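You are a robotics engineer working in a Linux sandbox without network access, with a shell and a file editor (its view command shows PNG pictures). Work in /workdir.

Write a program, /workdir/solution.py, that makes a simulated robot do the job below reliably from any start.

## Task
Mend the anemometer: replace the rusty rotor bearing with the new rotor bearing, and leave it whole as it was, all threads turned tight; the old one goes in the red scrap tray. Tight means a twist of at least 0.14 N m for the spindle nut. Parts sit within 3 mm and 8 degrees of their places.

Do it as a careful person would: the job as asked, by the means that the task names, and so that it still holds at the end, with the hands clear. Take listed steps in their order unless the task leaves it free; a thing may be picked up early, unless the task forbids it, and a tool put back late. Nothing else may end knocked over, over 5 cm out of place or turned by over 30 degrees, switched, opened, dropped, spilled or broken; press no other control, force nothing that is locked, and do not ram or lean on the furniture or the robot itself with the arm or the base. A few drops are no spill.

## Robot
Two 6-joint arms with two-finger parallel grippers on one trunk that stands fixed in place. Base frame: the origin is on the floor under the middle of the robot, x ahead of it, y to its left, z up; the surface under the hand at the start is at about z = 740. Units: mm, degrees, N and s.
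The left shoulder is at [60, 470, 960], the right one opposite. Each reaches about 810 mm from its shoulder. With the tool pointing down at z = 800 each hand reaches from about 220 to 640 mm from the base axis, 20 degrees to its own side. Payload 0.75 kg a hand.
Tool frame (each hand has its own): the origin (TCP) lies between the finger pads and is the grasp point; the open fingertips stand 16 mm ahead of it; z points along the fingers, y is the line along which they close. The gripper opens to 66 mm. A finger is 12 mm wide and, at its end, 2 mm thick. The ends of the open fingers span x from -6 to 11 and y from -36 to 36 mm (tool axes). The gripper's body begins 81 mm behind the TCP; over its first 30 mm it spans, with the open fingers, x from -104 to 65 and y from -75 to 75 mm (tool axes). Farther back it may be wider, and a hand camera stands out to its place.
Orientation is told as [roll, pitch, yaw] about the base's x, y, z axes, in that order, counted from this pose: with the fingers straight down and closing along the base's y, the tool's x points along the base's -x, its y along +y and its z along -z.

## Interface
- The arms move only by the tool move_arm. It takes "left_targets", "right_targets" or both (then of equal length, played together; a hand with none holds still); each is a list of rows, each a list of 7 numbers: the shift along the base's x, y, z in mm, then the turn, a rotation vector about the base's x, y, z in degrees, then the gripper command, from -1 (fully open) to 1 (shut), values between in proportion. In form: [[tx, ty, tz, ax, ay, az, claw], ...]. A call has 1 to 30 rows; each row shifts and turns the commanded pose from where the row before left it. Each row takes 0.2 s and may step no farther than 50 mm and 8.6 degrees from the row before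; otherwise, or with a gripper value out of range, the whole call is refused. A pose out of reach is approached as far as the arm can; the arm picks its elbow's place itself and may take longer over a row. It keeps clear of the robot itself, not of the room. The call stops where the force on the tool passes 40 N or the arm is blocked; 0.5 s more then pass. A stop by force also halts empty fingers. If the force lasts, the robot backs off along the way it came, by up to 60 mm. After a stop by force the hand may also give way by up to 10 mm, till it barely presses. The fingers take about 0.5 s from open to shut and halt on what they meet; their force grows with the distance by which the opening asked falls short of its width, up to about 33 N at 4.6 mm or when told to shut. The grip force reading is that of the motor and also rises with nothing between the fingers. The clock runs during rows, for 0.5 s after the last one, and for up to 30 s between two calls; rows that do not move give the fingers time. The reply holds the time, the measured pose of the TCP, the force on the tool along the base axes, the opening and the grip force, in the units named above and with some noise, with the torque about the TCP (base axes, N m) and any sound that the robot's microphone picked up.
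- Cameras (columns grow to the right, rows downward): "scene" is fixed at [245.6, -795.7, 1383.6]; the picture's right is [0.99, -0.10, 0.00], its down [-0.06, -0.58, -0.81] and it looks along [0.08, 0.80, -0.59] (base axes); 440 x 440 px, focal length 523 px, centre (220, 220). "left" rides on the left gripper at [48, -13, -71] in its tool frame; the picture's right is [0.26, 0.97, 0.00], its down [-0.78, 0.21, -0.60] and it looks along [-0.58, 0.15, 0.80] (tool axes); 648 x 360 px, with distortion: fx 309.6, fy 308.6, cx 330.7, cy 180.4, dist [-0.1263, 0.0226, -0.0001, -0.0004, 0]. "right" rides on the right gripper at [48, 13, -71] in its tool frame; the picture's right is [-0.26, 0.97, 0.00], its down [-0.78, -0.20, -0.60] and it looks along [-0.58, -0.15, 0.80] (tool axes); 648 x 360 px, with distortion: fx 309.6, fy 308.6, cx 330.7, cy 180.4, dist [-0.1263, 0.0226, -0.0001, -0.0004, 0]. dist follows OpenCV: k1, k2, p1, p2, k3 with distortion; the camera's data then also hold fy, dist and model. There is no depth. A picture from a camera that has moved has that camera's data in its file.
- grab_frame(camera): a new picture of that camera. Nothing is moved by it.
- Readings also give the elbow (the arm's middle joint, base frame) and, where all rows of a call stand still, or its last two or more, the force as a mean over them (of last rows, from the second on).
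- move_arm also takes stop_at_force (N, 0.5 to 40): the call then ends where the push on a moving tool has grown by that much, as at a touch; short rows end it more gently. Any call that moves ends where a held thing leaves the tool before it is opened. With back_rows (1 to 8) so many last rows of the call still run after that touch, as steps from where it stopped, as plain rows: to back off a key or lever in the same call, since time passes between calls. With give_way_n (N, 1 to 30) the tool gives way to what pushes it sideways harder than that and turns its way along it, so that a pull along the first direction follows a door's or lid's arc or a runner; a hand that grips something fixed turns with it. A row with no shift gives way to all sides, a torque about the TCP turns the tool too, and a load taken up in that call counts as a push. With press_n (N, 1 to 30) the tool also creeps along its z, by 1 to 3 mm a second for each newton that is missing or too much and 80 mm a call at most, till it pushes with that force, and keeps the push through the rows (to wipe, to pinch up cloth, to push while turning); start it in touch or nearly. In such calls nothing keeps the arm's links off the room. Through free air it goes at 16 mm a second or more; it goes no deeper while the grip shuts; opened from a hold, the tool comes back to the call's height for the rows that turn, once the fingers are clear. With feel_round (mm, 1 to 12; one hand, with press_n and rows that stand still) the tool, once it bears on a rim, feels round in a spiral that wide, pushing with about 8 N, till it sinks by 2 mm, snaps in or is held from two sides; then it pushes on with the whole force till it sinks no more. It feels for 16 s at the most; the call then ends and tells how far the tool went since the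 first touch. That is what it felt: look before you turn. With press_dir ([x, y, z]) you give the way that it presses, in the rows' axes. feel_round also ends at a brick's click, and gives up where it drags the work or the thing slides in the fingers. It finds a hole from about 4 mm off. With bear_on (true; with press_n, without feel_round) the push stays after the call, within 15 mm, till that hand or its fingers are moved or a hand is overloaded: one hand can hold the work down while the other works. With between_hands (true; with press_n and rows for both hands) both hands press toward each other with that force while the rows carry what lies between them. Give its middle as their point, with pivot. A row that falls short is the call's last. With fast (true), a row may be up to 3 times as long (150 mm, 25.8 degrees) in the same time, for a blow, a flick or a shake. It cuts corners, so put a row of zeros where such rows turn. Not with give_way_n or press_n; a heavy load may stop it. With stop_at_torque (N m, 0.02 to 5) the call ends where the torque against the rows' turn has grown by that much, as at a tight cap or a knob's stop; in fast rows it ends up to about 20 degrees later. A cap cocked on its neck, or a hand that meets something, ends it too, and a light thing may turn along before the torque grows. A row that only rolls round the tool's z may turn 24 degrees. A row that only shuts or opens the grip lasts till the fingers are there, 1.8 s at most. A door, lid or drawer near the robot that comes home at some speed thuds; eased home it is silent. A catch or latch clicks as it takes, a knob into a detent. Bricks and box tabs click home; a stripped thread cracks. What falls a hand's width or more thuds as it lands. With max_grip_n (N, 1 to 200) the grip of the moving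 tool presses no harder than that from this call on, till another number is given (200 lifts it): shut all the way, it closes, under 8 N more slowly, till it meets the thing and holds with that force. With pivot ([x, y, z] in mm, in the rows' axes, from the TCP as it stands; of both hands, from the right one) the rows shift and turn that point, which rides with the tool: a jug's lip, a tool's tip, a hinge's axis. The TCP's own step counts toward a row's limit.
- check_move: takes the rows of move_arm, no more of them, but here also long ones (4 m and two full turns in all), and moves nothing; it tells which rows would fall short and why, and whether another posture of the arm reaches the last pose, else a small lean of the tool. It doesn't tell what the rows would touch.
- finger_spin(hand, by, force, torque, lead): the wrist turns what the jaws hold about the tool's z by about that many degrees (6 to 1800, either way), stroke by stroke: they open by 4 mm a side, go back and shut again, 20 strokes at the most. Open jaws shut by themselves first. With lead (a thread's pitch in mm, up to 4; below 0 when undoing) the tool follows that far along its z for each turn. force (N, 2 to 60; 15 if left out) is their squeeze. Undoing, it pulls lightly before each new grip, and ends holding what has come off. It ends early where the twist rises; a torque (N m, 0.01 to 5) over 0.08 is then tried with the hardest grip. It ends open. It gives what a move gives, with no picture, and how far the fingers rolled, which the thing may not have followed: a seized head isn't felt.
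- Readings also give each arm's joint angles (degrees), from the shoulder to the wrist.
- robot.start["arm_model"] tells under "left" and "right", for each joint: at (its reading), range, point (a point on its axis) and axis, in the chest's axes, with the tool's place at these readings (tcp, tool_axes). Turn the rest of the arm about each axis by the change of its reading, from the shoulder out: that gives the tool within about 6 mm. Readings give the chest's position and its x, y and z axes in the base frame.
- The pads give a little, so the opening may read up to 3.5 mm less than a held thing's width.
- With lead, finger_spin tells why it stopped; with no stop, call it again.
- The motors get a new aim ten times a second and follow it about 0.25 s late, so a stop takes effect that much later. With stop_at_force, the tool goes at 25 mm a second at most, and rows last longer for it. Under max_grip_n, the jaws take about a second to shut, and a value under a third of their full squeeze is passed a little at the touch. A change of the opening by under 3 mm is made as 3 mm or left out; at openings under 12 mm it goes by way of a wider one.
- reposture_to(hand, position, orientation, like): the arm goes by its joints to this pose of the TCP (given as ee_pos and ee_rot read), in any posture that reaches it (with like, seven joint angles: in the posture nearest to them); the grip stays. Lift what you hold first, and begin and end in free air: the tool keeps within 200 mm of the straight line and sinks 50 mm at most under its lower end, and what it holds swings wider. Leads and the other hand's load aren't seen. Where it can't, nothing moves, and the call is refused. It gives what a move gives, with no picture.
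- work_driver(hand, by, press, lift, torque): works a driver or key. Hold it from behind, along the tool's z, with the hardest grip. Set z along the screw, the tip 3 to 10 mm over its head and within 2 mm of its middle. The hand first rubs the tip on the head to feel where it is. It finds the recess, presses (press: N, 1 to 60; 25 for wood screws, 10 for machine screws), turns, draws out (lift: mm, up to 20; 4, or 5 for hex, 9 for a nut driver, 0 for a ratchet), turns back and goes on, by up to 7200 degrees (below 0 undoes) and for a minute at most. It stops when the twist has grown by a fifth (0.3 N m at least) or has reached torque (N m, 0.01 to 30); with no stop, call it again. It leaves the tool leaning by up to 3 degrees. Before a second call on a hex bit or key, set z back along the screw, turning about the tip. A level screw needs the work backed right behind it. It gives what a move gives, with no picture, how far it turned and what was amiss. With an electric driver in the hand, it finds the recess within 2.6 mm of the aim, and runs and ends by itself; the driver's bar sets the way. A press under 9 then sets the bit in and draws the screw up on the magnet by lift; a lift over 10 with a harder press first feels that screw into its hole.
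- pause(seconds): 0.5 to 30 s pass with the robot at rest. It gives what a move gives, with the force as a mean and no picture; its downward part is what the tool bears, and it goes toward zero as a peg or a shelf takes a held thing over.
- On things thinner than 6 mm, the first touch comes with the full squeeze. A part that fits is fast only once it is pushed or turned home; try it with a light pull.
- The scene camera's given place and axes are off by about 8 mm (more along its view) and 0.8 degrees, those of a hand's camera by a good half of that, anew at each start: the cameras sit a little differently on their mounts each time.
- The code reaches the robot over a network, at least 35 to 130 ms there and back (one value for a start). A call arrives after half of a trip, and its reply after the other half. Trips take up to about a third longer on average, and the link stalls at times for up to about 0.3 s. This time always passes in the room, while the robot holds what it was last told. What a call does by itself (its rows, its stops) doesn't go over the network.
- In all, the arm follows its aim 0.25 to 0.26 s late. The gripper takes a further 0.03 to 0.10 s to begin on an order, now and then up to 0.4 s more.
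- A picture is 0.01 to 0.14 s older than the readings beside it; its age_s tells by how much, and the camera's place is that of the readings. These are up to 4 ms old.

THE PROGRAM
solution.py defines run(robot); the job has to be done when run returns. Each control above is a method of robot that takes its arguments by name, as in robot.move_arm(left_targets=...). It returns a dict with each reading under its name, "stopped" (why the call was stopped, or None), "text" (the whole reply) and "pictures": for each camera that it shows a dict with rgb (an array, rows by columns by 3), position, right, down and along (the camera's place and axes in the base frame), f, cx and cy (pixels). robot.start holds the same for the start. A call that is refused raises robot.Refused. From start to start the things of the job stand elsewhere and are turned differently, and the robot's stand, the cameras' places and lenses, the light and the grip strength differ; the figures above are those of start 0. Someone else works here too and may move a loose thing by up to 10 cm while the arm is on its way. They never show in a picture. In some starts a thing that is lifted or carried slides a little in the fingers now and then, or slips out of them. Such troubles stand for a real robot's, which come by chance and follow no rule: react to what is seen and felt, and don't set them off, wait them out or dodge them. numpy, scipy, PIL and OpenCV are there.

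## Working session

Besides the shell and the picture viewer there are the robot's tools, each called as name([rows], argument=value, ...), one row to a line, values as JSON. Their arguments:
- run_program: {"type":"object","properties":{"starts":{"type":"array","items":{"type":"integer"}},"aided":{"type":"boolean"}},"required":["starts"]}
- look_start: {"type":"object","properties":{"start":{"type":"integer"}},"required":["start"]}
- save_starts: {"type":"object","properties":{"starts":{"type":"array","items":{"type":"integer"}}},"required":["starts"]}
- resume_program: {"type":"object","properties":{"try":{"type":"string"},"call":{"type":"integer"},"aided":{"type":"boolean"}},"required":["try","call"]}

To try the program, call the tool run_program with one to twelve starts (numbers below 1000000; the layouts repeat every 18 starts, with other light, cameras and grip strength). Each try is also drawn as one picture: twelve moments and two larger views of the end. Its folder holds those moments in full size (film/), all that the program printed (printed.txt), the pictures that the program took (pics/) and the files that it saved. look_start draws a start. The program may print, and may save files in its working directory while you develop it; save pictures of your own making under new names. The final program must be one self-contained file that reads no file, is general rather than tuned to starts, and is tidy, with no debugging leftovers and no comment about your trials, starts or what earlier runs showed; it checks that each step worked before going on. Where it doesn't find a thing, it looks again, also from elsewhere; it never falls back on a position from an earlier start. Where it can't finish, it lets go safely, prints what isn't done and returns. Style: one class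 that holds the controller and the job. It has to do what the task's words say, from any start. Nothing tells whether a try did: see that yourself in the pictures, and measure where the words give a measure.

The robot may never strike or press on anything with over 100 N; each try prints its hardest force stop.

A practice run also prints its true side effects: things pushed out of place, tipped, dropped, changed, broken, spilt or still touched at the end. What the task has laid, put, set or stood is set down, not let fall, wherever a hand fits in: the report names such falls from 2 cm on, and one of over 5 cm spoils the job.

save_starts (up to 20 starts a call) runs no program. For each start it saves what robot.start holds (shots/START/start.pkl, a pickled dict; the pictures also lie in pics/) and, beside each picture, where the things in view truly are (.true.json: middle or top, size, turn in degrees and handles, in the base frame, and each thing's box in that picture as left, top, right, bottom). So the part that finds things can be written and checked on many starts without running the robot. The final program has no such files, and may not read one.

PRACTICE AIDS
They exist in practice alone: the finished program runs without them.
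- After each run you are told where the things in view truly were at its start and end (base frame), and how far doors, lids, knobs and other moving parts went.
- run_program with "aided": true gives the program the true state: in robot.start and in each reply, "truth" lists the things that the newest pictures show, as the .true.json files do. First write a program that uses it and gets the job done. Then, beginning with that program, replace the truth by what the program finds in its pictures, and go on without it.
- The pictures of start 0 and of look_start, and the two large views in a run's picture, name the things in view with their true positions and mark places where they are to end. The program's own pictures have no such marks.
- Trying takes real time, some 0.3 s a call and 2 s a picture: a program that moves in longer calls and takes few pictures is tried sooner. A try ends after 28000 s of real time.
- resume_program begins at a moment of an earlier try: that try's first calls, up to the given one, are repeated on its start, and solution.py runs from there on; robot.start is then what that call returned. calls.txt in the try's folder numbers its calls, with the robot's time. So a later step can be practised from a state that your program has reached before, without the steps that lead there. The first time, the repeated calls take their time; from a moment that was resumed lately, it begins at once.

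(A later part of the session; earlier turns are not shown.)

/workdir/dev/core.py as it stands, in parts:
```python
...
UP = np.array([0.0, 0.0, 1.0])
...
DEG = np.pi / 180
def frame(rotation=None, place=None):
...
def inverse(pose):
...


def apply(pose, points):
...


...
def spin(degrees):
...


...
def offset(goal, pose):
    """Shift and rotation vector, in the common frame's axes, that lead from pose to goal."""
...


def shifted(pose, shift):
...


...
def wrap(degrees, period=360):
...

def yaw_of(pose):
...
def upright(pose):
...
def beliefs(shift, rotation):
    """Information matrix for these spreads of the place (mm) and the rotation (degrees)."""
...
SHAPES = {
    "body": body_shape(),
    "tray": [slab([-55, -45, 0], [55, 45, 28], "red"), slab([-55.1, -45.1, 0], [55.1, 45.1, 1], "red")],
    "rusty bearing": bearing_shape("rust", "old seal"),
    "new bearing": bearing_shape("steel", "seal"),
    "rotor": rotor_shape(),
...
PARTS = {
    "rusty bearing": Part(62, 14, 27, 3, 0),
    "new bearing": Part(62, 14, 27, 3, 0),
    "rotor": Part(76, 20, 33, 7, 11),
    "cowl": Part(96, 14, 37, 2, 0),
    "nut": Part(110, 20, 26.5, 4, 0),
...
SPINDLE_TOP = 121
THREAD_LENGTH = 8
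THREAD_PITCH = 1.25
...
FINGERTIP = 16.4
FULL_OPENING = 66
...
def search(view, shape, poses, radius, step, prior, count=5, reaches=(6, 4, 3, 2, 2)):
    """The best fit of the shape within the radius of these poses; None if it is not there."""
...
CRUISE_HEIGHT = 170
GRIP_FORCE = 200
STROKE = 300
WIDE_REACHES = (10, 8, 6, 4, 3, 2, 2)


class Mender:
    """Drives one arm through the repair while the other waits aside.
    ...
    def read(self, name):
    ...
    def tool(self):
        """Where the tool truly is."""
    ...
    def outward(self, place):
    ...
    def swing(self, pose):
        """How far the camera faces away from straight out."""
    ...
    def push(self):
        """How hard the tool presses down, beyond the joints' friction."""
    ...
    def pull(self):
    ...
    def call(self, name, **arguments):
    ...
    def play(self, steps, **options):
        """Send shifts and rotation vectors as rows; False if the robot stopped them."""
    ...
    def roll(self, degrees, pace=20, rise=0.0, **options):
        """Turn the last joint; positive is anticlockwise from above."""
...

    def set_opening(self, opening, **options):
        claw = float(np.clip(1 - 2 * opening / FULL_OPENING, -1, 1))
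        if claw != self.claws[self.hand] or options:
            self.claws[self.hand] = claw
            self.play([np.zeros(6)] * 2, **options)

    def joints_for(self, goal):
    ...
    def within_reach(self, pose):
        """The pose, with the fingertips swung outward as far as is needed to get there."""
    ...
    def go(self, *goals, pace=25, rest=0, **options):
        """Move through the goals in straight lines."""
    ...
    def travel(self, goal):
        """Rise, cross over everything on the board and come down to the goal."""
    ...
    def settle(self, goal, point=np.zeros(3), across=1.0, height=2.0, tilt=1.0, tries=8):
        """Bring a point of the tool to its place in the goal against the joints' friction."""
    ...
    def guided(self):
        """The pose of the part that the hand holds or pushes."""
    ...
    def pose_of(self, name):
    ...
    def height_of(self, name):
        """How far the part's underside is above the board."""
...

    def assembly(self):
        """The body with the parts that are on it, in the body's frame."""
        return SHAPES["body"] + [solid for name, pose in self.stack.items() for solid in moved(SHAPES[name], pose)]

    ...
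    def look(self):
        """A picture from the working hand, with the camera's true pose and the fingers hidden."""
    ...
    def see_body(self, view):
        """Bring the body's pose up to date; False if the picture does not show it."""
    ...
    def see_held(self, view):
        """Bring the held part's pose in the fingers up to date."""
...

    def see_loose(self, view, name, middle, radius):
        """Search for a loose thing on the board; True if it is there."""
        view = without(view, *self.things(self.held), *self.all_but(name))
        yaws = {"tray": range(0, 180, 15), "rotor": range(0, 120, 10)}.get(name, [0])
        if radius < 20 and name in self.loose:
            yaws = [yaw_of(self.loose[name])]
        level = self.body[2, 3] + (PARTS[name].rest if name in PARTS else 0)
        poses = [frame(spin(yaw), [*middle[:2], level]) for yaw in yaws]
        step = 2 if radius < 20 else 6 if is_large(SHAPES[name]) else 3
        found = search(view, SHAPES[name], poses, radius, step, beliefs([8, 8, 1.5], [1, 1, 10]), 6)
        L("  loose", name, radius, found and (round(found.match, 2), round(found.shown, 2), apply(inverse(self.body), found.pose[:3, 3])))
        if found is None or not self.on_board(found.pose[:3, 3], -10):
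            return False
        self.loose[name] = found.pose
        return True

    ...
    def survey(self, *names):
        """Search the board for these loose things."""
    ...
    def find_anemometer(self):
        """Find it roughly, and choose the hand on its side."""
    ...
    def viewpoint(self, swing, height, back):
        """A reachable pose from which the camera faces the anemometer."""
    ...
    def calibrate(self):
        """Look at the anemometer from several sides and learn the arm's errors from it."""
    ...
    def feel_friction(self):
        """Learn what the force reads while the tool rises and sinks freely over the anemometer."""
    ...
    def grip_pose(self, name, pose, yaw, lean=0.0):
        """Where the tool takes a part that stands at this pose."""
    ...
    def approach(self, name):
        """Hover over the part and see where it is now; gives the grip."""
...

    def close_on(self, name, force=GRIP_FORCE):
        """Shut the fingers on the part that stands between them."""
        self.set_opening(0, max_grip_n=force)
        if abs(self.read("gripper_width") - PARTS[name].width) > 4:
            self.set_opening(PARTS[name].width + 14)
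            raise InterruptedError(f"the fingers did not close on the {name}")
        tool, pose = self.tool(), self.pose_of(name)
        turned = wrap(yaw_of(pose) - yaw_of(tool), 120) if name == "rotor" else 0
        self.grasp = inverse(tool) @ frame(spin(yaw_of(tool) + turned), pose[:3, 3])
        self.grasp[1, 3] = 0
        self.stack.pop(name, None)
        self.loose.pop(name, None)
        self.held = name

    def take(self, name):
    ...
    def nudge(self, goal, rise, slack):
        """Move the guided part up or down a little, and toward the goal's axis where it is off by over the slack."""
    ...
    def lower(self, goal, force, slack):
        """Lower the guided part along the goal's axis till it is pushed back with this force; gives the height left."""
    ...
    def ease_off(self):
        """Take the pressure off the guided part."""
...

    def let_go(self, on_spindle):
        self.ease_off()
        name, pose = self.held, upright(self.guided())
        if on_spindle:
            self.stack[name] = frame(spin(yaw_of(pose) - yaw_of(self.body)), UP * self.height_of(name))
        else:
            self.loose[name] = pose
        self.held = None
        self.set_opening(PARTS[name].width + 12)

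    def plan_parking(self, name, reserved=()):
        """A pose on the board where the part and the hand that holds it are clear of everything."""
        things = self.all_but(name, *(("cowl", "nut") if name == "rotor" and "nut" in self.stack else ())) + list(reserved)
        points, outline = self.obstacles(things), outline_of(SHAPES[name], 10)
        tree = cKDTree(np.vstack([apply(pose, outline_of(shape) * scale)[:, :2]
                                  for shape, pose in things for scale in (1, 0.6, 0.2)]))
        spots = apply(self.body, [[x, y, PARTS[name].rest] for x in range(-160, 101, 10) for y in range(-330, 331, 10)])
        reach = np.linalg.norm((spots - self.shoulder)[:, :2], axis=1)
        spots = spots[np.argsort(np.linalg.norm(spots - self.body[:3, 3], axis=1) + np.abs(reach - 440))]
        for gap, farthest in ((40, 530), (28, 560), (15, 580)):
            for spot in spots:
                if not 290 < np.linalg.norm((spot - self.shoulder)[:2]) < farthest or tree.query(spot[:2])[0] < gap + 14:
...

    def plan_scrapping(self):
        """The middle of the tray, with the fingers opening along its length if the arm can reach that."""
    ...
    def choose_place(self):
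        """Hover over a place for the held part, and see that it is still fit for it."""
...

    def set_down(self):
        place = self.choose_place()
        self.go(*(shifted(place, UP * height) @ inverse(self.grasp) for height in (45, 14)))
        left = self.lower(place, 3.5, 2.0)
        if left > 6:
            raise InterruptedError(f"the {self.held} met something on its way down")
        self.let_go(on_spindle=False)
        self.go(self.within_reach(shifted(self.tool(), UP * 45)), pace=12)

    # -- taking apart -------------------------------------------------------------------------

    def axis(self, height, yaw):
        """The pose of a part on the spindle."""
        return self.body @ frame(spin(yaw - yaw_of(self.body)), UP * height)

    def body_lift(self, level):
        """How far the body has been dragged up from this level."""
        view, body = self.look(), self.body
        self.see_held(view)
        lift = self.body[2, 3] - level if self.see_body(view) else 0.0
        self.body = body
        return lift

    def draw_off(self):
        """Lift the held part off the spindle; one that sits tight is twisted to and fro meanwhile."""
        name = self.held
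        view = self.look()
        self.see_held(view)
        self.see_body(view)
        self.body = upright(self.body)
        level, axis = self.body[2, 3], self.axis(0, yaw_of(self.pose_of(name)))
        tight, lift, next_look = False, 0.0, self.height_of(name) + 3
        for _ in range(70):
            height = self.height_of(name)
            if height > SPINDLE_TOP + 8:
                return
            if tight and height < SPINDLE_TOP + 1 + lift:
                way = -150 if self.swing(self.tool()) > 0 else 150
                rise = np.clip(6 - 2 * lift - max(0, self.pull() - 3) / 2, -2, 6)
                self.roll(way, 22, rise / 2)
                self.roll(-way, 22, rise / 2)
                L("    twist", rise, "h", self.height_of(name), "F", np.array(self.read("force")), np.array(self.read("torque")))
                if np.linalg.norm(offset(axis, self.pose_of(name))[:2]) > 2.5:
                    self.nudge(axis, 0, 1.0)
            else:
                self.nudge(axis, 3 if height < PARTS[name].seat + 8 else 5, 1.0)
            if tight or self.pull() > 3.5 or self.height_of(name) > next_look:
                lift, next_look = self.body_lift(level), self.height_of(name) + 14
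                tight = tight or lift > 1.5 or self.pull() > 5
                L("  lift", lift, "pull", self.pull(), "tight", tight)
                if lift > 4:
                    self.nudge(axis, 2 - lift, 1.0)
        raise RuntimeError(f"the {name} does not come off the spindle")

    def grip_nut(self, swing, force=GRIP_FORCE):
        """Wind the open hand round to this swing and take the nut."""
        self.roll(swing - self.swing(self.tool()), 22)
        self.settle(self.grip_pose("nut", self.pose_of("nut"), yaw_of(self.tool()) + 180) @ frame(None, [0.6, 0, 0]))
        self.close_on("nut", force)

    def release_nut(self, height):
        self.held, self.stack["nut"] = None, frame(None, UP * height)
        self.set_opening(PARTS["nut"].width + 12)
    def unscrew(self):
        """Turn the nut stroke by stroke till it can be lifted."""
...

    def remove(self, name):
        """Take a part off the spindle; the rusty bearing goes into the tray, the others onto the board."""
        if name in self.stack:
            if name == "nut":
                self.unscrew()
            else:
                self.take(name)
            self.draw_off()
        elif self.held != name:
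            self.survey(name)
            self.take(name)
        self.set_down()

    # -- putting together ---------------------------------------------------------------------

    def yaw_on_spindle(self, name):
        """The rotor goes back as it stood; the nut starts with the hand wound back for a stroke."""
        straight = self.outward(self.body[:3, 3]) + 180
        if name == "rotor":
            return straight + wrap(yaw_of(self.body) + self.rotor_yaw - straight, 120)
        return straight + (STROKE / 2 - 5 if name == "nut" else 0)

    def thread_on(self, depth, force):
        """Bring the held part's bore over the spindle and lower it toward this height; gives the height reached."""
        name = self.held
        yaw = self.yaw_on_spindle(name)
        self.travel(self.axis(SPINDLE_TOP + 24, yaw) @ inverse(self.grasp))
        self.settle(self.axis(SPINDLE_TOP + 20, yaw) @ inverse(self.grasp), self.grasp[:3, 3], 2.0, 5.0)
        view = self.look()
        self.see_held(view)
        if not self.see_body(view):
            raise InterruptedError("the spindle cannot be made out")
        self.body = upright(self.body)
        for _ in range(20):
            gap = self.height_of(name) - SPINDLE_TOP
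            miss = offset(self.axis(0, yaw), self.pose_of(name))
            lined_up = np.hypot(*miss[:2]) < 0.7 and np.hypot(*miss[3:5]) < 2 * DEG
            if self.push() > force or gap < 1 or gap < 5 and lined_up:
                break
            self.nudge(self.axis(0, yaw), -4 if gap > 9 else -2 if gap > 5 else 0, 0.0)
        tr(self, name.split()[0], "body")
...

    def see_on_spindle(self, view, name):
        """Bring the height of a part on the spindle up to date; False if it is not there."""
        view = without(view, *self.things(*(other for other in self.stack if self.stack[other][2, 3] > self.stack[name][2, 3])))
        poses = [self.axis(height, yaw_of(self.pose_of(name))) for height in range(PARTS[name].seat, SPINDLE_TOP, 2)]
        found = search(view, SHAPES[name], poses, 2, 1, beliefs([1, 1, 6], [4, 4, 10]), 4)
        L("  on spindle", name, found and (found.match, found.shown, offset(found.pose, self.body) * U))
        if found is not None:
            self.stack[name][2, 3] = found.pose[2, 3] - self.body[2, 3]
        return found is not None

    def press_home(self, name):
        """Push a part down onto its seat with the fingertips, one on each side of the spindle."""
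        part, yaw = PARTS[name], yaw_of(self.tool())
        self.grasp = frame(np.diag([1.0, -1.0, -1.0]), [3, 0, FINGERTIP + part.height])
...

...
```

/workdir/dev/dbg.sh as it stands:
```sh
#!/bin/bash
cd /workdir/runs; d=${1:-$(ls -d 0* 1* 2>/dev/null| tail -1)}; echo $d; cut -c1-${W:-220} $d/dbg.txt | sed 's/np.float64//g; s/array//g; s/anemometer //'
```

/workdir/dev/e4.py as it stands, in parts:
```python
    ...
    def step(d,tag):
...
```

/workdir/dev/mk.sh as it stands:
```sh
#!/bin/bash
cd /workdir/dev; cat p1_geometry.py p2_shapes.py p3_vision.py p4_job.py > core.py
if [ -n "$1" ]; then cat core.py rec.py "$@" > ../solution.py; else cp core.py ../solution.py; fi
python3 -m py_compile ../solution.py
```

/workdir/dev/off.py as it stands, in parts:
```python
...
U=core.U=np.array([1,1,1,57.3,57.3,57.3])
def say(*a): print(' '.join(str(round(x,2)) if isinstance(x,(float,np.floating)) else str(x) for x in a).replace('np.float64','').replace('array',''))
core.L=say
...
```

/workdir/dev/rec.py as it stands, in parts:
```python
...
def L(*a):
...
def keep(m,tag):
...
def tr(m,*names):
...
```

```bash
cd /workdir/dev; W=400 ./dbg.sh | grep -v '^\[\]' | sed 's/ tilt 0//; s/spindle //'
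```

```text
031_start3
[-0.25  0.04 -0.01]
[-0.24  0.02 -0.01]
[-0.19  0.   -0.02]
  #4 move_arm STOPPED stopped in row 19 (right hand): the torque grew by the amount asked; the commanded pose is now the measured one
rolled False #4 t 782.3 tool-body [ -1.21  -0.52 133.21] z [ 0.38 -0.21] yaw 120.85 F [3.6 4.7 1. ] T [-0.25  0.18 -0.12] w 25.2 g 33.2
time_s: 782.3
left_ee_pos: [279.5, 380.7, 1085.5]
left_ee_rot: [-0.9, 0.2, 0.2]
left_force: [0.3, 0.2, 0.6]
left_torque: [-0.01, 0.02, -0.02]
left_gripper_width: 66.0
left_finger_force: 0.0
left_joint angles: [21.4, -23.0, 0.0, 108.1, 0.9, 94.8, 21.6]
left_elbow: [1.9, 493.0, 1259.1]
right_ee_pos: [
pause #5 t 783.9 tool-body [ -1.21  -0.21 133.11] z [ 0.35 -0.33] yaw 120.95 F [1.  1.9 0. ] T [-0.22  0.11 -0.11] w 25.2 g 33.1
pause #6 t 785.5 tool-body [ -1.21  -0.21 133.11] z [ 0.35 -0.33] yaw 120.95 F [ 1.   0.7 -0.3] T [-0.16  0.07 -0.14] w 25.2 g 32.9
pause #7 t 787.0 tool-body [ -1.2   -0.22 133.11] z [ 0.35 -0.33] yaw 120.96 F [ 0.3  0.7 -0.1] T [-0.11  0.07 -0.11] w 25.2 g 33.1
   T nut [449.0, -60.0, 870.0] yaw 121.0 [860.0, 880.0]
step #9 t 788.7 tool-body [ -1.19  -0.08 132.97] z [ 0.03 -0.07] yaw 115.55 F [5.4 5.1 2.4] T [-0.24  0.1   0.3 ] w 25.2 g 32.9
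step #10 t 790.0 tool-body [ -0.79  -0.69 133.  ] z [-0.16  0.21] yaw 108.65 F [-3.2 -3.5  0.6] T [ 0.2  -0.08  0.46] w 25.2 g 33.0
   T nut [450.0, -60.0, 870.0] yaw 112.0 [860.0, 880.0]
step #12 t 791.5 tool-body [ -0.28  -2.38 132.9 ] z [0.   0.35] yaw 100.44 F [-0.6 -3.2  0.5] T [ 0.12 -0.18  0.47] w 25.8 g 33.2
step #13 t 792.9 tool-body [ -0.46  -4.07 132.92] z [0.1  0.96] yaw 90.82 F [-2.2 -3.1  1.9] T [-0.12 -0.01  0.23] w 25.8 g 32.9
   T nut [450.0, -59.0, 871.0] yaw 112.0 [860.0, 881.0]
step #15 t 794.3 tool-body [ -1.47  -3.87 134.02] z [0.19 1.34] yaw 81.99 F [ -9.  -10.4  -0.6] T [-0.1  -0.06  0.09] w 24.5 g 32.9
step #16 t 795.7 tool-body [ -2.17  -2.26 134.73] z [0.06 1.25] yaw 75.68 F [-5.4 -7.4  3.3] T [0.   0.06 0.29] w 24.1 g 33.0
   T nut [451.0, -55.0, 872.0] yaw 112.0 tilt 2 [861.0, 883.0]
step #18 t 797.1 tool-body [ -2.97  -1.56 135.73] z [0.13 1.62] yaw 67.95 F [-11.3 -13.   -1.3] T [ 0.1  -0.19  0.4 ] w 23.5 g 33.5
step #19 t 798.5 tool-body [ -3.86  -0.74 137.42] z [0.25 1.6 ] yaw 57.14 F [-12.1 -12.2   1.3] T [ 0.12 -0.04 -0.16] w 19.7 g 32.9
   T nut [454.0, -50.0, 875.0] yaw 113.0 tilt 5 [863.0, 886.0]
step #21 t 799.9 tool-body [ -4.74  -0.22 138.12] z [0.32 1.75] yaw 49.63 F [-11.3 -10.4   2.6] T [ 0.11 -0.02 -0.05] w 18.0 g 32.5
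  #22 move_arm STOPPED stopped in row 4 (right hand): the held thing left the tool; the commanded pose is now the measured one
Traceback (most recent call last):
  File "solution.py", line 1447, in run
    try: job(robot)
         ~~~^^^^^^^
  File "solution.py", line 1472, in job
    m.roll(-8,4); st(m,'step')
    ~~~~~~^^^^^^
  File "solution.py", line 697, in roll
    return self.play([step] * count + [np.zeros(6)] * 2, **options)
           ~~~~~~~~~^^^^^^^^^^^^^^^^^^^^^^^^^^^^^^^^^^^^^^^^^^^^^^^
  File "solution.py", line 673, in play
    self.check_hold()
    ~~~~~~~~~~~~~~~^^
  File "solution.py", line 682, in check_hold
    raise InterruptedError(f"the {name} slipped out of the fingers")
InterruptedError: the nut slipped out of the fingers
```

```bash
cd /workdir/dev; cp p4_job.py p4_v2.txt; python3 - <<'E'
s=open('p4_job.py').read()
s=s.replace("GRIP_FORCE = 200\nSTROKE = 300\n","STROKE = 300\nTIGHTENING_TORQUE = 0.22\n")
s=s.replace('''    def set_opening(self, opening, **options):
        claw = float(np.clip(1 - 2 * opening / FULL_OPENING, -1, 1))
        if claw != self.claws[self.hand] or options:
            self.claws[self.hand] = claw
            self.play([np.zeros(6)] * 2, **options)
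''','''    def set_opening(self, opening):
        claw = float(np.clip(1 - 2 * opening / FULL_OPENING, -1, 1))
        if claw != self.claws[self.hand]:
            self.claws[self.hand] = claw
            self.play([np.zeros(6)] * 3)
''')
s=s.replace("def close_on(self, name, force=GRIP_FORCE):","def close_on(self, name):").replace("self.set_opening(0, max_grip_n=force)","self.set_opening(0)")
s=s.replace("def grip_nut(self, swing, force=GRIP_FORCE):","def grip_nut(self, swing):").replace('self.close_on("nut", force)','self.close_on("nut")')

# spindle sighting goes to the looking section
a=s.index('    def see_on_spindle(self'); b=s.index('    def press_home(self')
s=s[:a]+s[b:]
s=s.replace('''    def see_loose(self, view''','''    def see_on_spindle(self, view, name):
        """Look for a part anywhere along the spindle; True if it is there."""
        known = name in self.stack
        yaws = [yaw_of(self.pose_of(name))] if known or name != "rotor" else range(0, 120, 10)
        poses = [self.axis(height, yaw) for height in range(PARTS[name].seat, SPINDLE_TOP, 3) for yaw in yaws]
        found = search(view, SHAPES[name], poses, 2, 1, beliefs([1, 1, 6], [4, 4, 10]), 4)
        L("  on spindle", name, found and (round(found.match, 2), round(found.shown, 2), offset(found.pose, self.body) * U))
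        if found is None or not self.on_spindle(found.pose):
            return False
        self.put_in_stack(name, found.pose)
        return True

    def see_loose(self, view''')
s=s.replace('''    def assembly(self):''','''    def axis(self, height, yaw):
        """The pose of a part on the spindle."""
        return self.body @ frame(spin(yaw - yaw_of(self.body)), UP * height)

    def on_spindle(self, pose):
        x, y, z = apply(inverse(self.body), pose[:3, 3])
        return np.hypot(x, y) < 5 and z < SPINDLE_TOP - 1.8

    def put_in_stack(self, name, pose):
        self.loose.pop(name, None)
        self.stack[name] = frame(spin(yaw_of(pose) - yaw_of(self.body)), UP * (pose[2, 3] - self.body[2, 3]))

    def assembly(self):''')
s=s.replace('''    def axis(self, height, yaw):
        """The pose of a part on the spindle."""
        return self.body @ frame(spin(yaw - yaw_of(self.body)), UP * height)

    def body_lift''','''    def body_lift''')
a=s.index('    def let_go(self'); b=s.index('    def plan_parking(self')
s=s[:a]+'''    def let_go(self):
        self.ease_off()
        name, self.held = self.held, None
        if self.on_spindle(self.guided()):
            self.put_in_stack(name, self.guided())
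        else:
            self.loose[name] = upright(self.guided())
        self.set_opening(PARTS[name].width + 12)

    def rise(self, height):
        self.go(self.within_reach(shifted(self.tool(), UP * height)), pace=12)

'''+s[b:]
a=s.index('    def set_down(self'); b=s.index('    # -- taking apart')
s=s[:a]+'''    def set_down(self):
        name, place = self.held, self.choose_place()
        self.go(shifted(place, UP * 45) @ inverse(self.grasp))
        if name == "rusty bearing":
            if not self.see_loose(self.look(), "tray", place[:3, 3], 15):
                raise InterruptedError("the tray is no longer in its place")
            place = self.plan_scrapping()
        else:
            self.go(shifted(place, UP * 18) @ inverse(self.grasp), pace=12)
        if self.lower(place, 3.5, 2.0) > 6:
            raise InterruptedError(f"the {name} met something on its way down")
        self.let_go()
        self.rise(45)

'''+s[b:]
a=s.index('    def draw_off(self'); b=s.index('    def grip_nut(self')
s=s[:a]+'''    def draw_off(self):
        """Lift the held part off the spindle; one that sits tight is twisted to and fro meanwhile."""
        name = self.held
        view = self.look()
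        self.see_held(view)
        self.see_body(view)
        self.body = upright(self.body)
        level, axis = self.body[2, 3], self.axis(0, yaw_of(self.guided()))
        tight, lift, next_look = False, 0.0, self.height_of(name) + 3
        for _ in range(90):
            height = self.height_of(name)
            if height > SPINDLE_TOP + 8:
                return
            if tight and height < SPINDLE_TOP - 3 + lift:
                way = -150 if self.swing(self.tool()) > 0 else 150
                rise = np.clip(6 - 2 * lift - max(0, self.pull() - 3) / 2, -2, 6)
                self.roll(way, 22, rise / 2)
                self.roll(-way, 22, rise / 2)
                L("    twist", rise, "h", self.height_of(name), "F", np.array(self.read("force")), np.array(self.read("torque")))
                if np.linalg.norm(offset(axis, self.guided())[:2]) > 2.5:
                    self.nudge(axis, 0, 1.0)
            else:
                self.nudge(axis, 3 if height < PARTS[name].seat + 8 else 5, 1.0)
            if tight or self.pull() > 3.5 or self.height_of(name) > next_look:
                lift, next_look = self.body_lift(level), self.height_of(name) + 14
                tight = tight or lift > 1.5 or self.pull() > 5
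                L("  lift", lift, "pull", self.pull(), "tight", tight)
                if lift > 4:
                    self.nudge(axis, 2 - lift, 1.0)
                elif tight and self.on_spindle(self.guided()) and not self.sits_well():
                    raise InterruptedError(f"the {name} has slid in the fingers")
        raise RuntimeError(f"the {name} does not come off the spindle")

    def sits_well(self):
        """Whether the held part is still deep enough between the pads, and in their middle."""
        x, _, z = self.grasp[:3, 3]
        return -1.5 < x < 6 and z < FINGERTIP + PARTS[self.held].fingertips + 6

'''+s[b:]
a=s.index('    def remove(self'); 
s=s[:a]+'''    def remove(self, name):
        """Take a part off the spindle; the rusty bearing goes into the tray, the others onto the board."""
        if name in self.stack:
            if name == "nut":
                self.unscrew()
            else:
                self.take(name)
            self.draw_off()
        elif self.held != name:
            self.take(name)
            self.rise(40)
        self.set_down()

    # -- putting together ---------------------------------------------------------------------

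    def yaw_on_spindle(self, name):
        """The rotor goes back as it stood; the nut starts with the hand wound back for a stroke."""
        straight = self.outward(self.body[:3, 3]) + 180
        if name == "rotor":
            return straight + wrap(yaw_of(self.body) + self.rotor_yaw - straight, 120)
        return straight + (STROKE / 2 - 5 if name == "nut" else 0)

    def line_up(self, yaw, aside):
        """Bring the held part's bore to just above the spindle's tip; gives the axis to go down along."""
        name = self.held
        self.travel(self.axis(SPINDLE_TOP + 24, yaw) @ inverse(self.grasp))
        self.settle(self.axis(SPINDLE_TOP + 20, yaw) @ inverse(self.grasp), self.grasp[:3, 3], 2.0, 5.0)
        view = self.look()
        self.see_held(view)
        if not self.see_body(view):
            raise InterruptedError("the spindle cannot be made out")
        self.body = upright(self.body)
        axis = shifted(self.axis(0, yaw), aside)
        for _ in range(20):
            gap, miss = self.height_of(name) - SPINDLE_TOP, offset(axis, self.guided())
            lined_up = np.hypot(*miss[:2]) < 0.7 and np.hypot(*miss[3:5]) < 2 * DEG
            if self.push() > 4 or gap < 1 or gap < 5 and lined_up:
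                break
            self.nudge(axis, -4 if gap > 9 else -2 if gap > 5 else 0, 0.0)
        tr(self, name.split()[0], "body")
        return axis

    def thread_on(self):
        """Slide the held part onto the spindle as far as it goes with a light push."""
        name = self.held
        yaw = self.yaw_on_spindle(name)
        depth = PARTS[name].seat + (THREAD_LENGTH - 2 if name == "nut" else 0)
        for attempt in range(8):
            axis = self.line_up(yaw, spin(140 * attempt) @ [1.2 * (attempt > 1), 0, 0])
            self.lower(shifted(axis, UP * max(depth, SPINDLE_TOP - 10)), 4, 0.4)
            self.see_held(self.look())
            if self.on_spindle(self.guided()):
                if name != "nut":
                    self.lower(self.axis(depth, yaw), 7, 0.5)
                return
            L("MISSED THE SPINDLE", offset(self.guided(), axis) * U)
            self.ease_off()
            self.rise(20)
        raise RuntimeError(f"the {name} does not go onto the spindle")

    def press_home(self, name):
        """Push a part down onto its seat with the fingertips, one on each side of the spindle."""
        part, yaw = PARTS[name], yaw_of(self.tool())
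        self.grasp = frame(np.diag([1.0, -1.0, -1.0]), [3, 0, FINGERTIP + part.height])
        above = self.axis(self.height_of(name) + 10, yaw) @ inverse(self.grasp)
        self.go(above, pace=10)
        self.settle(above, self.grasp[:3, 3], 1.5, 4.0, 1.5)
        self.set_opening(17)
        left = self.lower(self.axis(part.seat, yaw), 31, 0.7)
        self.stack[name][2, 3] = part.seat + max(left, 0)
        self.ease_off()
        self.set_opening(part.width + 14)

    def gap_under(self, name):
        """Look at a part on the spindle from above; gives how far it is from its seat."""
        self.travel(self.grip_pose(name, self.axis(self.height_of(name) + 40, 0), yaw_of(self.tool()) + 180))
        view = self.look()
        self.see_body(view)
        if not self.see_on_spindle(view, name):
            raise InterruptedError(f"the {name} cannot be seen on the spindle")
        return self.height_of(name) - PARTS[name].seat

    def screw_down(self):
        """Turn the nut stroke by stroke till it resists, and then slowly till it is tight."""
        seat, snug = PARTS["nut"].seat, False
        if not self.held:
            self.go(shifted(self.approach("nut"), UP * 6), pace=10)
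        for _ in range(14):
            if not self.held:
                self.grip_nut(60 if snug else STROKE / 2 - 5)
            height, before = self.height_of("nut"), self.swing(self.tool())
            if snug:
                resisted = not self.roll(-100, 4, stop_at_torque=TIGHTENING_TORQUE)
            else:
                resisted = not self.roll(-STROKE, 12, stop_at_torque=0.12)
            turned = (before - self.swing(self.tool()) + 20) % 360 - 20
            L("  stroke", height, turned, resisted, self.reply["stopped"], np.array(self.read("force")), np.array(self.read("torque")))
            self.ease_off()
            self.release_nut(max(seat, height - THREAD_PITCH * turned / 360))
            if snug and resisted:
                return
            snug = resisted
        raise InterruptedError("the nut does not get tight")

    def install(self, name):
        """Put a part on the spindle and see that it sits on its seat."""
        if name not in self.stack:
            if self.held != name:
                self.take(name)
                self.rise(40)
            self.thread_on()
        if name == "nut":
            self.screw_down()
        elif self.held:
            self.let_go()
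        if name != "nut" and self.gap_under(name) > 1.5:
            self.press_home(name)
        if self.gap_under(name) > 1.8:
            raise InterruptedError(f"the {name} does not reach its seat")
        self.stack[name][2, 3] = PARTS[name].seat

    # -- the job ------------------------------------------------------------------------------

    def recover(self, name):
        """After a setback, get clear and find out where the part is."""
        if self.held and self.on_spindle(self.guided()):
            self.let_go()
        if not self.held:
            self.set_opening(PARTS[name].width + 14)
        self.rise(40)
        if self.held or name in self.loose and np.linalg.norm((self.loose[name] - self.body)[:2, 3]) > 200:
            return
        self.travel(self.viewpoint(0, 175, 10))
        view = self.look()
        if not self.see_on_spindle(view, name):
            self.loose[name] = self.pose_of(name)
            self.stack.pop(name, None)

    def insist(self, step, name):
        """Do a step for a part, beginning it anew after each setback."""
        reason = None
        for _ in range(6):
            try:
                if reason:
                    self.recover(name)
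                return step(name)
            except InterruptedError as setback:
                reason = str(setback)
                L("SETBACK", reason)
                tr(self, "")
        raise RuntimeError(reason)

    def mend(self):
        self.find_anemometer()
        self.calibrate()
        self.feel_friction()
        self.survey("tray", "new bearing")
        mark(self, "ready")
        for name in ("nut", "cowl", "rotor", "rusty bearing"):
            self.insist(self.remove, name)
            mark(self, "off_" + name.split()[0])
        for name in ("new bearing", "rotor", "cowl", "nut"):
            self.insist(self.install, name)
            mark(self, "on_" + name.split()[0])
        self.rise(60)
'''
open('p4_job.py','w').write(s)
E
cat > e7.py <<'E'
def mark(m,tag): m.call('pause',seconds=0.5); keep(m,tag)
def job(robot):
    Mender(robot).mend()
E
./mk.sh e7.py; python3 -m pyflakes core.py 2>/dev/null | grep -v "'L'\|'U'\|'tr'\|'mark'" | head
```

```text
(no output)
```

run_program(starts=[0,2,14,16], aided=true)

```text
start 0: the program ran to its end; ended at 285 s after 186 calls; force stops 1, the hardest at 40 N; side effects: anemometer base was pushed out of place; anemometer rotor is still touched; picture: runs/032_start0/film.png
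truly, at the start (base frame, mm): new rotor bearing middle [327.0, -190.0, 757.0], turned -45.0 degrees; cup rotor middle [347.0, -79.0, 836.0], turned -90.0 degrees; rain cowl middle [350.0, -60.0, 853.0], turned -90.0 degrees; spindle nut middle [350.0, -60.0, 870.0], turned -90.0 degrees; rusty rotor bearing middle [350.0, -60.0, 819.0], turned -90.0 degrees; red scrap tray inside top [390.0, -320.0, 754.0], turned -90.0 degrees; anemometer body middle [350.0, -60.0, 811.0], turned -90.0 degrees; anemometer kit board middle [320.0, -60.0, 749.0], turned -90.0 degrees; anemometer leaflet middle [628.0, -65.0, 873.0], turned -81.0 degrees; scrap tray middle [390.0, -320.0, 764.0], turned -90.0 degrees
truly, at the end (base frame, mm): new rotor bearing middle [327.0, -190.0, 757.0], turned -45.0 degrees; cup rotor middle [221.0, -129.0, 847.0], turned 145.0 degrees; rain cowl middle [235.0, -143.0, 861.0], turned 149.0 degrees; spindle nut middle [236.0, -143.0, 879.0], turned 103.0 degrees; rusty rotor bearing middle [234.0, -142.0, 820.0], turned 144.0 degrees; red scrap tray inside top [390.0, -320.0, 754.0], turned -90.0 degrees; scrap tray middle [390.0, -320.0, 764.0], turned -90.0 degrees; anemometer body middle [234.0, -142.0, 812.0], turned 144.0 degrees; anemometer kit board middle [320.0, -60.0, 749.0], turned -90.0 degrees; anemometer leaflet middle [628.0, -65.0, 873.0], turned -81.0 degrees; orange t-shirt middle [532.0, 463.0, 784.0], its own corners (two of the hem, then the upper outer ends) [[524.0, 557.0, 744.0], [552.0, 453.0, 742.0], [403.0, 544.0, 752.0], [592.0, 532.0, 741.0]], the middle of its top edge [500.0, 353.0, 744.0], 12% lying open
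solution.py", line 1505, in mend
    self.insist(self.remove, name)
    ~~~~~~~~~~~^^^^^^^^^^^^^^^^^^^
  File "solution.py", line 1491, in insist
    return step(name)
  File "solution.py", line 1355, in remove
    self.take(name)
    ~~~~~~~~~^^^^^^
  File "solution.py", line 1133, in take
    grip = self.approach(name)
  File "solution.py", line 1115, in approach
    self.survey(name)
    ~~~~~~~~~~~^^^^^^
  File "solution.py", line 949, in survey
    raise RuntimeError("cannot find the " + " and the ".join(name for name in names if name not in self.loose))
RuntimeError: cannot find the nut

start 2: the program ran to its end; ended at 506 s after 355 calls; force stops 0; side effects: anemometer bearing is still touched; picture: runs/032_start2/film.png
truly, at the start (base frame, mm): new rotor bearing middle [467.0, 22.0, 757.0], turned 12.0 degrees; cup rotor middle [447.0, -79.0, 836.0], turned -90.0 degrees; rain cowl middle [450.0, -60.0, 853.0], turned -90.0 degrees; spindle nut middle [450.0, -60.0, 870.0], turned -90.0 degrees; rusty rotor bearing middle [450.0, -60.0, 819.0], turned -90.0 degrees; red scrap tray inside top [416.0, -235.0, 754.0], turned -36.0 degrees; scrap tray middle [416.0, -235.0, 764.0], turned -36.0 degrees; anemometer body middle [450.0, -60.0, 811.0], turned -90.0 degrees; anemometer kit board middle [420.0, -60.0, 749.0], turned -90.0 degrees; anemometer leaflet middle [764.0, -102.0, 873.0], turned -106.0 degrees
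truly, at the end (base frame, mm): new rotor bearing middle [231.0, -379.0, 1232.0], turned 144.0 degrees; cup rotor middle [314.0, -362.0, 771.0], turned -137.0 degrees; rain cowl middle [321.0, -172.0, 757.0], turned -47.0 degrees; rusty rotor bearing middle [416.0, -236.0, 761.0], turned -82.0 degrees; red scrap tray inside top [416.0, -235.0, 754.0], turned -36.0 degrees
", line 1508, in mend
    self.insist(self.install, name)
    ~~~~~~~~~~~^^^^^^^^^^^^^^^^^^^^
  File "solution.py", line 1490, in insist
    self.recover(name)
    ~~~~~~~~~~~~^^^^^^
  File "solution.py", line 1475, in recover
    self.rise(40)
    ~~~~~~~~~^^^^
  File "solution.py", line 1173, in rise
    self.go(self.within_reach(shifted(self.tool(), UP * height)), pace=12)
            ~~~~~~~~~~~~~~~~~^^^^^^^^^^^^^^^^^^^^^^^^^^^^^^^^^^^
  File "solution.py", line 723, in within_reach
    raise RuntimeError("a place is out of the arm's reach")
RuntimeError: a place is out of the arm's reach

start 14: the program ran to its end; ended at 834 s after 639 calls; force stops 1, the hardest at 40 N; side effects: none; picture: runs/032_start14/film.png
truly, at the start (base frame, mm): new rotor bearing middle [526.0, 165.0, 757.0], turned -68.0 degrees; cup rotor middle [442.0, 260.0, 836.0], turned -45.0 degrees; rain cowl middle [431.0, 276.0, 853.0], turned -45.0 degrees; spindle nut middle [431.0, 276.0, 870.0], turned -45.0 degrees; rusty rotor bearing middle [431.0, 276.0, 819.0], turned -45.0 degrees; red scrap tray inside top [458.0, 42.0, 754.0], turned -131.0 degrees; scrap tray middle [458.0, 42.0, 764.0], turned -131.0 degrees; anemometer kit board middle [410.0, 255.0, 749.0], turned -45.0 degrees; anemometer body middle [431.0, 276.0, 811.0], turned -45.0 degrees
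truly, at the end (base frame, mm): new rotor bearing middle [432.0, 276.0, 819.0], turned -61.0 degrees; cup rotor middle [443.0, 261.0, 836.0], turned -44.0 degrees; rain cowl middle [432.0, 276.0, 853.0], turned -43.0 degrees; spindle nut middle [432.0, 276.0, 870.0], turned 179.0 degrees; rusty rotor bearing middle [458.0, 44.0, 761.0], turned -48.0 degrees; red scrap tray inside top [458.0, 42.0, 754.0], turned -131.0 degrees; anemometer body middle [432.0, 276.0, 811.0], turned -46.0 degrees; anemometer kit board middle [410.0, 255.0, 749.0], turned -45.0 degrees; scrap tray middle [458.0, 42.0, 764.0], turned -131.0 degrees; anemometer leaflet middle [666.0, 473.0, 873.0], turned -63.0 degrees; wire brush middle [658.0, -445.0, 870.0], turned -135.0 degrees

start 16: the program ran to its end; ended at 371 s after 302 calls; force stops 0; side effects: anemometer nut is still touched; picture: runs/032_start16/film.png
truly, at the start (base frame, mm): new rotor bearing middle [378.0, -16.0, 757.0], turned -99.0 degrees; cup rotor middle [347.0, -129.0, 836.0], turned -90.0 degrees; rain cowl middle [350.0, -110.0, 853.0], turned -90.0 degrees; spindle nut middle [350.0, -110.0, 870.0], turned -90.0 degrees; rusty rotor bearing middle [350.0, -110.0, 819.0], turned -90.0 degrees; red scrap tray inside top [324.0, -323.0, 754.0], turned -24.0 degrees; anemometer body middle [350.0, -110.0, 811.0], turned -90.0 degrees; anemometer kit board middle [320.0, -110.0, 749.0], turned -90.0 degrees; scrap tray middle [324.0, -323.0, 764.0], turned -24.0 degrees; anemometer leaflet middle [655.0, -93.0, 873.0], turned -78.0 degrees
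truly, at the end (base frame, mm): new rotor bearing middle [378.0, -16.0, 757.0], turned -99.0 degrees; cup rotor middle [365.0, -127.0, 839.0], turned -54.0 degrees; rain cowl middle [358.0, -109.0, 856.0], turned -62.0 degrees; spindle nut middle [305.0, -91.0, 926.0], turned -180.0 degrees; rusty rotor bearing middle [354.0, -109.0, 823.0], turned -90.0 degrees; red scrap tray inside top [324.0, -323.0, 754.0], turned -24.0 degrees; anemometer body middle [354.0, -109.0, 814.0], turned -90.0 degrees; anemometer kit board middle [320.0, -110.0, 749.0], turned -90.0 degrees; scrap tray middle [324.0, -323.0, 764.0], turned -24.0 degrees; anemometer leaflet middle [655.0, -93.0, 873.0], turned -78.0 degrees; orange t-shirt middle [532.0, 413.0, 784.0], its own corners (two of the hem, then the upper outer ends) [[524.0, 507.0, 744.0], [552.0, 403.0, 742.0], [404.0, 494.0, 752.0], [592.0, 482.0, 741.0]], the middle of its top edge [500.0, 303.0, 744.0], 12% lying open
py", line 1505, in mend
    self.insist(self.remove, name)
    ~~~~~~~~~~~^^^^^^^^^^^^^^^^^^^
  File "solution.py", line 1490, in insist
    self.recover(name)
    ~~~~~~~~~~~~^^^^^^
  File "solution.py", line 1475, in recover
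    self.rise(40)
    ~~~~~~~~~^^^^
  File "solution.py", line 1173, in rise
    self.go(self.within_reach(shifted(self.tool(), UP * height)), pace=12)
            ~~~~~~~~~~~~~~~~~^^^^^^^^^^^^^^^^^^^^^^^^^^^^^^^^^^^
  File "solution.py", line 723, in within_reach
    raise RuntimeError("a place is out of the arm's reach")
RuntimeError: a place is out of the arm's reach
```

```bash
cd /workdir/dev; for d in $(ls -d ../runs/0* | tail -4); do echo == $d; grep -v "settle\|nudge\|   T \|twist" $d/dbg.txt | grep "SETBACK\|KEEP\|MISSED\|STOPPED\|Error\|NOT BARE\|stroke\|on spindle" | cut -c1-170| sed 's/np.float64//g; s/array//g'; done
```

```text
== ../runs/032_start0
KEEP ready call 41
  stroke 111.04 rose 0.59 [0.2 3.3 5.7] [-0.15 -0.06 -0.02]
  stroke 112.08 rose 1.11 [-2.1 -1.6  4.8] [-0.07 -0.13 -0.03]
  stroke 113.12 rose 0.53 [-1.3 -0.8  4.9] [ 0.18 -0.05 -0.04]
  stroke 114.16 rose 0.7 [-2.  -2.6  2.7] [ 0.   -0.04 -0.03]
  stroke 115.21 rose 0.91 [1.6 3.1 4.5] [-0.21  0.08 -0.03]
  stroke 116.25 rose 1.54 [6.3 7.7 0. ] [-0.17  0.04 -0.01]
  stroke 117.29 rose 1.33 [0.9 1.4 0.3] [-0.05 -0.04 -0.05]
  #102 move_arm STOPPED stopped in row 13 (right hand): the force on the tool passed its limit at 40 N (the readings are from after the stop); the commanded pose is now t
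SETBACK the arm was stopped on its way
NOT BARE
  #108 move_arm STOPPED stopped in row 7 (right hand): the held thing left the tool; the commanded pose is now the measured one
SETBACK the nut slipped out of the fingers
  on spindle nut None
    raise RuntimeError("cannot find the " + " and the ".join(name for name in names if name not in self.loose))
RuntimeError: cannot find the nut
== ../runs/032_start14
KEEP ready call 59
  stroke 111.04 rose 0.55 [-3.5  2.1  6.2] [ 0.19  0.02 -0.02]
  stroke 112.08 rose 0.98 [-1.9  1.8  4. ] [ 0.08 -0.04 -0.03]
  stroke 113.12 rose 0.5 [-1.5 -0.4  1.8] [ 0.05 -0.11  0.  ]
  stroke 114.16 rose 0.73 [-3.2  1.4  0.5] [-0.15 -0.2  -0.07]
  stroke 115.2 rose 0.92 [ 0.  -0.7  0.3] [-0.01 -0.15  0.  ]
  stroke 116.24 rose 0.97 [ 0.3 -0.6 -0.5] [ 0.11 -0.18 -0.07]
  stroke 117.29 rose 0.41 [-1.1  1.  -0.5] [-0.01 -0.21 -0.05]
  stroke 118 rose 0.82 [ 3.9 -2.1  0.8] [ 0.11  0.02 -0.05]
KEEP off_nut call 154
KEEP off_cowl call 203
KEEP off_rotor call 252
KEEP off_rusty call 366
  on spindle new bearing ((0.93), (1.0), ([  0.38,  -0.45, 104.91,  -1.77,  -0.34, 106.99]))
  #429 move_arm STOPPED stopped in row 1 (left hand): the force on the tool passed its limit at 40 N (the readings are from after the stop); the commanded pose is now the
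SETBACK the arm met something
  on spindle new bearing ((0.81), (1.0), ([  0.79,  -0.49,  61.96,   0.06,   0.31, 107.  ]))
  on spindle new bearing ((0.82), (1.0), ([  0.49,  -0.48,  61.95,   0.37,  -0.15, 107.  ]))
  on spindle new bearing ((0.8), (1.0), ([  0.42,  -0.5 ,  62.12,   0.06,   0.06, 107.  ]))
KEEP on_new call 442
  on spindle rotor ((0.76), (0.47), ([  0.81,  -0.59,  75.23,   0.61,  -0.29, 150.15]))
  on spindle rotor ((0.77), (0.46), ([  0.8 ,  -0.55,  75.02,   0.38,  -0.32, 150.17]))
KEEP on_rotor call 488
  on spindle cowl ((0.89), (1.0), ([  0.22,  -0.07,  95.36,   0.38,  -1.25, 106.3 ]))
  on spindle cowl ((0.85), (1.0), ([ -0.13,   0.  ,  95.41,   0.11,  -0.58, 106.3 ]))
KEEP on_cowl call 534
MISSED THE SPINDLE [  0.83  -0.69 120.93  -0.38  -0.93  -0.22]
  stroke 118.54 299.21 False None [-0.4 -0.6  1.7] [0.08 0.05 0.02]
  stroke 117.51 299.28 False None [-5.7  1.9 -0.7] [-0.12 -0.08  0.04]
  stroke 116.46 299.51 False None [-0.4 -0.3  0.6] [-0.15  0.02  0.05]
  stroke 115.42 299.27 False None [-3.3  0.7  0.3] [-0.15  0.16  0.06]
  stroke 114.38 299.38 False None [-4.8  3.8  1.3] [-0.27 -0.18  0.04]
  stroke 113.34 299.69 False None [-4.6  2.4  0.2] [-0.16 -0.07  0.03]
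  stroke 112.29 300.0 False None [-2.3  1.  -0.2] [-0.15 -0.08  0.08]
  #625 move_arm STOPPED stopped in row 8 (left hand): the torque grew by the amount asked; the commanded pose is now the measured one
  stroke 111.25 78.56 True stopped in row 8 (left hand): the torque grew by the amount asked; the commanded pose is now the measured one [-0.8  1.1 -0.2] [-0.06 -0.03 -0.
  #633 move_arm STOPPED stopped in row 3 (left hand): the torque grew by the amount asked; the commanded pose is now the measured one
  stroke 110.98 7.22 True stopped in row 3 (left hand): the torque grew by the amount asked; the commanded pose is now the measured one [ 0.  -0.1  0.9] [-0.05  0.05 -0.0
  on spindle nut ((0.89), (1.0), ([ -0.74,  -1.2 , 110.79,  -0.98,   1.39,   0.01]))
KEEP on_nut call 638
== ../runs/032_start16
KEEP ready call 44
  stroke 111.04 rose 0.52 [-0.1  0.4  3. ] [ 0.3  -0.07 -0.05]
  stroke 112.08 rose 0.6 [0.5 1.6 5.8] [ 0.04  0.27 -0.05]
  stroke 113.12 rose 1.0 [-2.3 -1.6  4.4] [ 0.02 -0.07 -0.02]
  stroke 114.17 rose 0.7 [-1.7 -1.8  1.9] [ 0.22 -0.01 -0.07]
  stroke 115.21 rose 0.79 [-0.1 -0.3  3.2] [ 0.25 -0.16 -0.07]
  stroke 116.25 rose 0.62 [-0.8 -1.2  4.8] [ 0.    0.14 -0.02]
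  stroke 117.29 rose 0.9 [0.4 2.  4.2] [-0.17 -0.11 -0.02]
  stroke 118 rose 1.92 [-2.  -2.8  0.1] [ 0.18 -0.12 -0.04]
SETBACK the nut met something on its way down
NOT BARE
SETBACK the nut met something on its way down
NOT BARE
SETBACK the nut met something on its way down
    raise RuntimeError("a place is out of the arm's reach")
RuntimeError: a place is out of the arm's reach
== ../runs/032_start2
KEEP ready call 44
  stroke 111.04 rose 1.11 [3.  4.  0.4] [-0.23 -0.01 -0.03]
  stroke 112.08 rose 1.3 [-0.4  1.  -0.3] [ 0.21 -0.08 -0.07]
  stroke 113.12 rose 1.39 [-0.6 -0.7  0. ] [0.15 0.07 0.  ]
  stroke 114.16 rose 0.91 [-3.9 -3.9 -1.3] [ 0.08 -0.1   0.  ]
  stroke 115.2 rose 0.73 [2.7 3.  2.4] [ 0.06  0.2  -0.04]
  stroke 116.24 rose 0.73 [6.3 7.5 6.4] [-0.07  0.16 -0.06]
  stroke 117.28 rose 0.72 [-4.  -2.6  3.3] [ 0.12 -0.09  0.02]
  stroke 118 rose 0.53 [ 6.5  7.7 -0.1] [ 0.03  0.   -0.03]
KEEP off_nut call 129
KEEP off_cowl call 169
KEEP off_rotor call 223
KEEP off_rusty call 316
SETBACK the spindle cannot be made out
    raise RuntimeError("a place is out of the arm's reach")
RuntimeError: a place is out of the arm's reach
```

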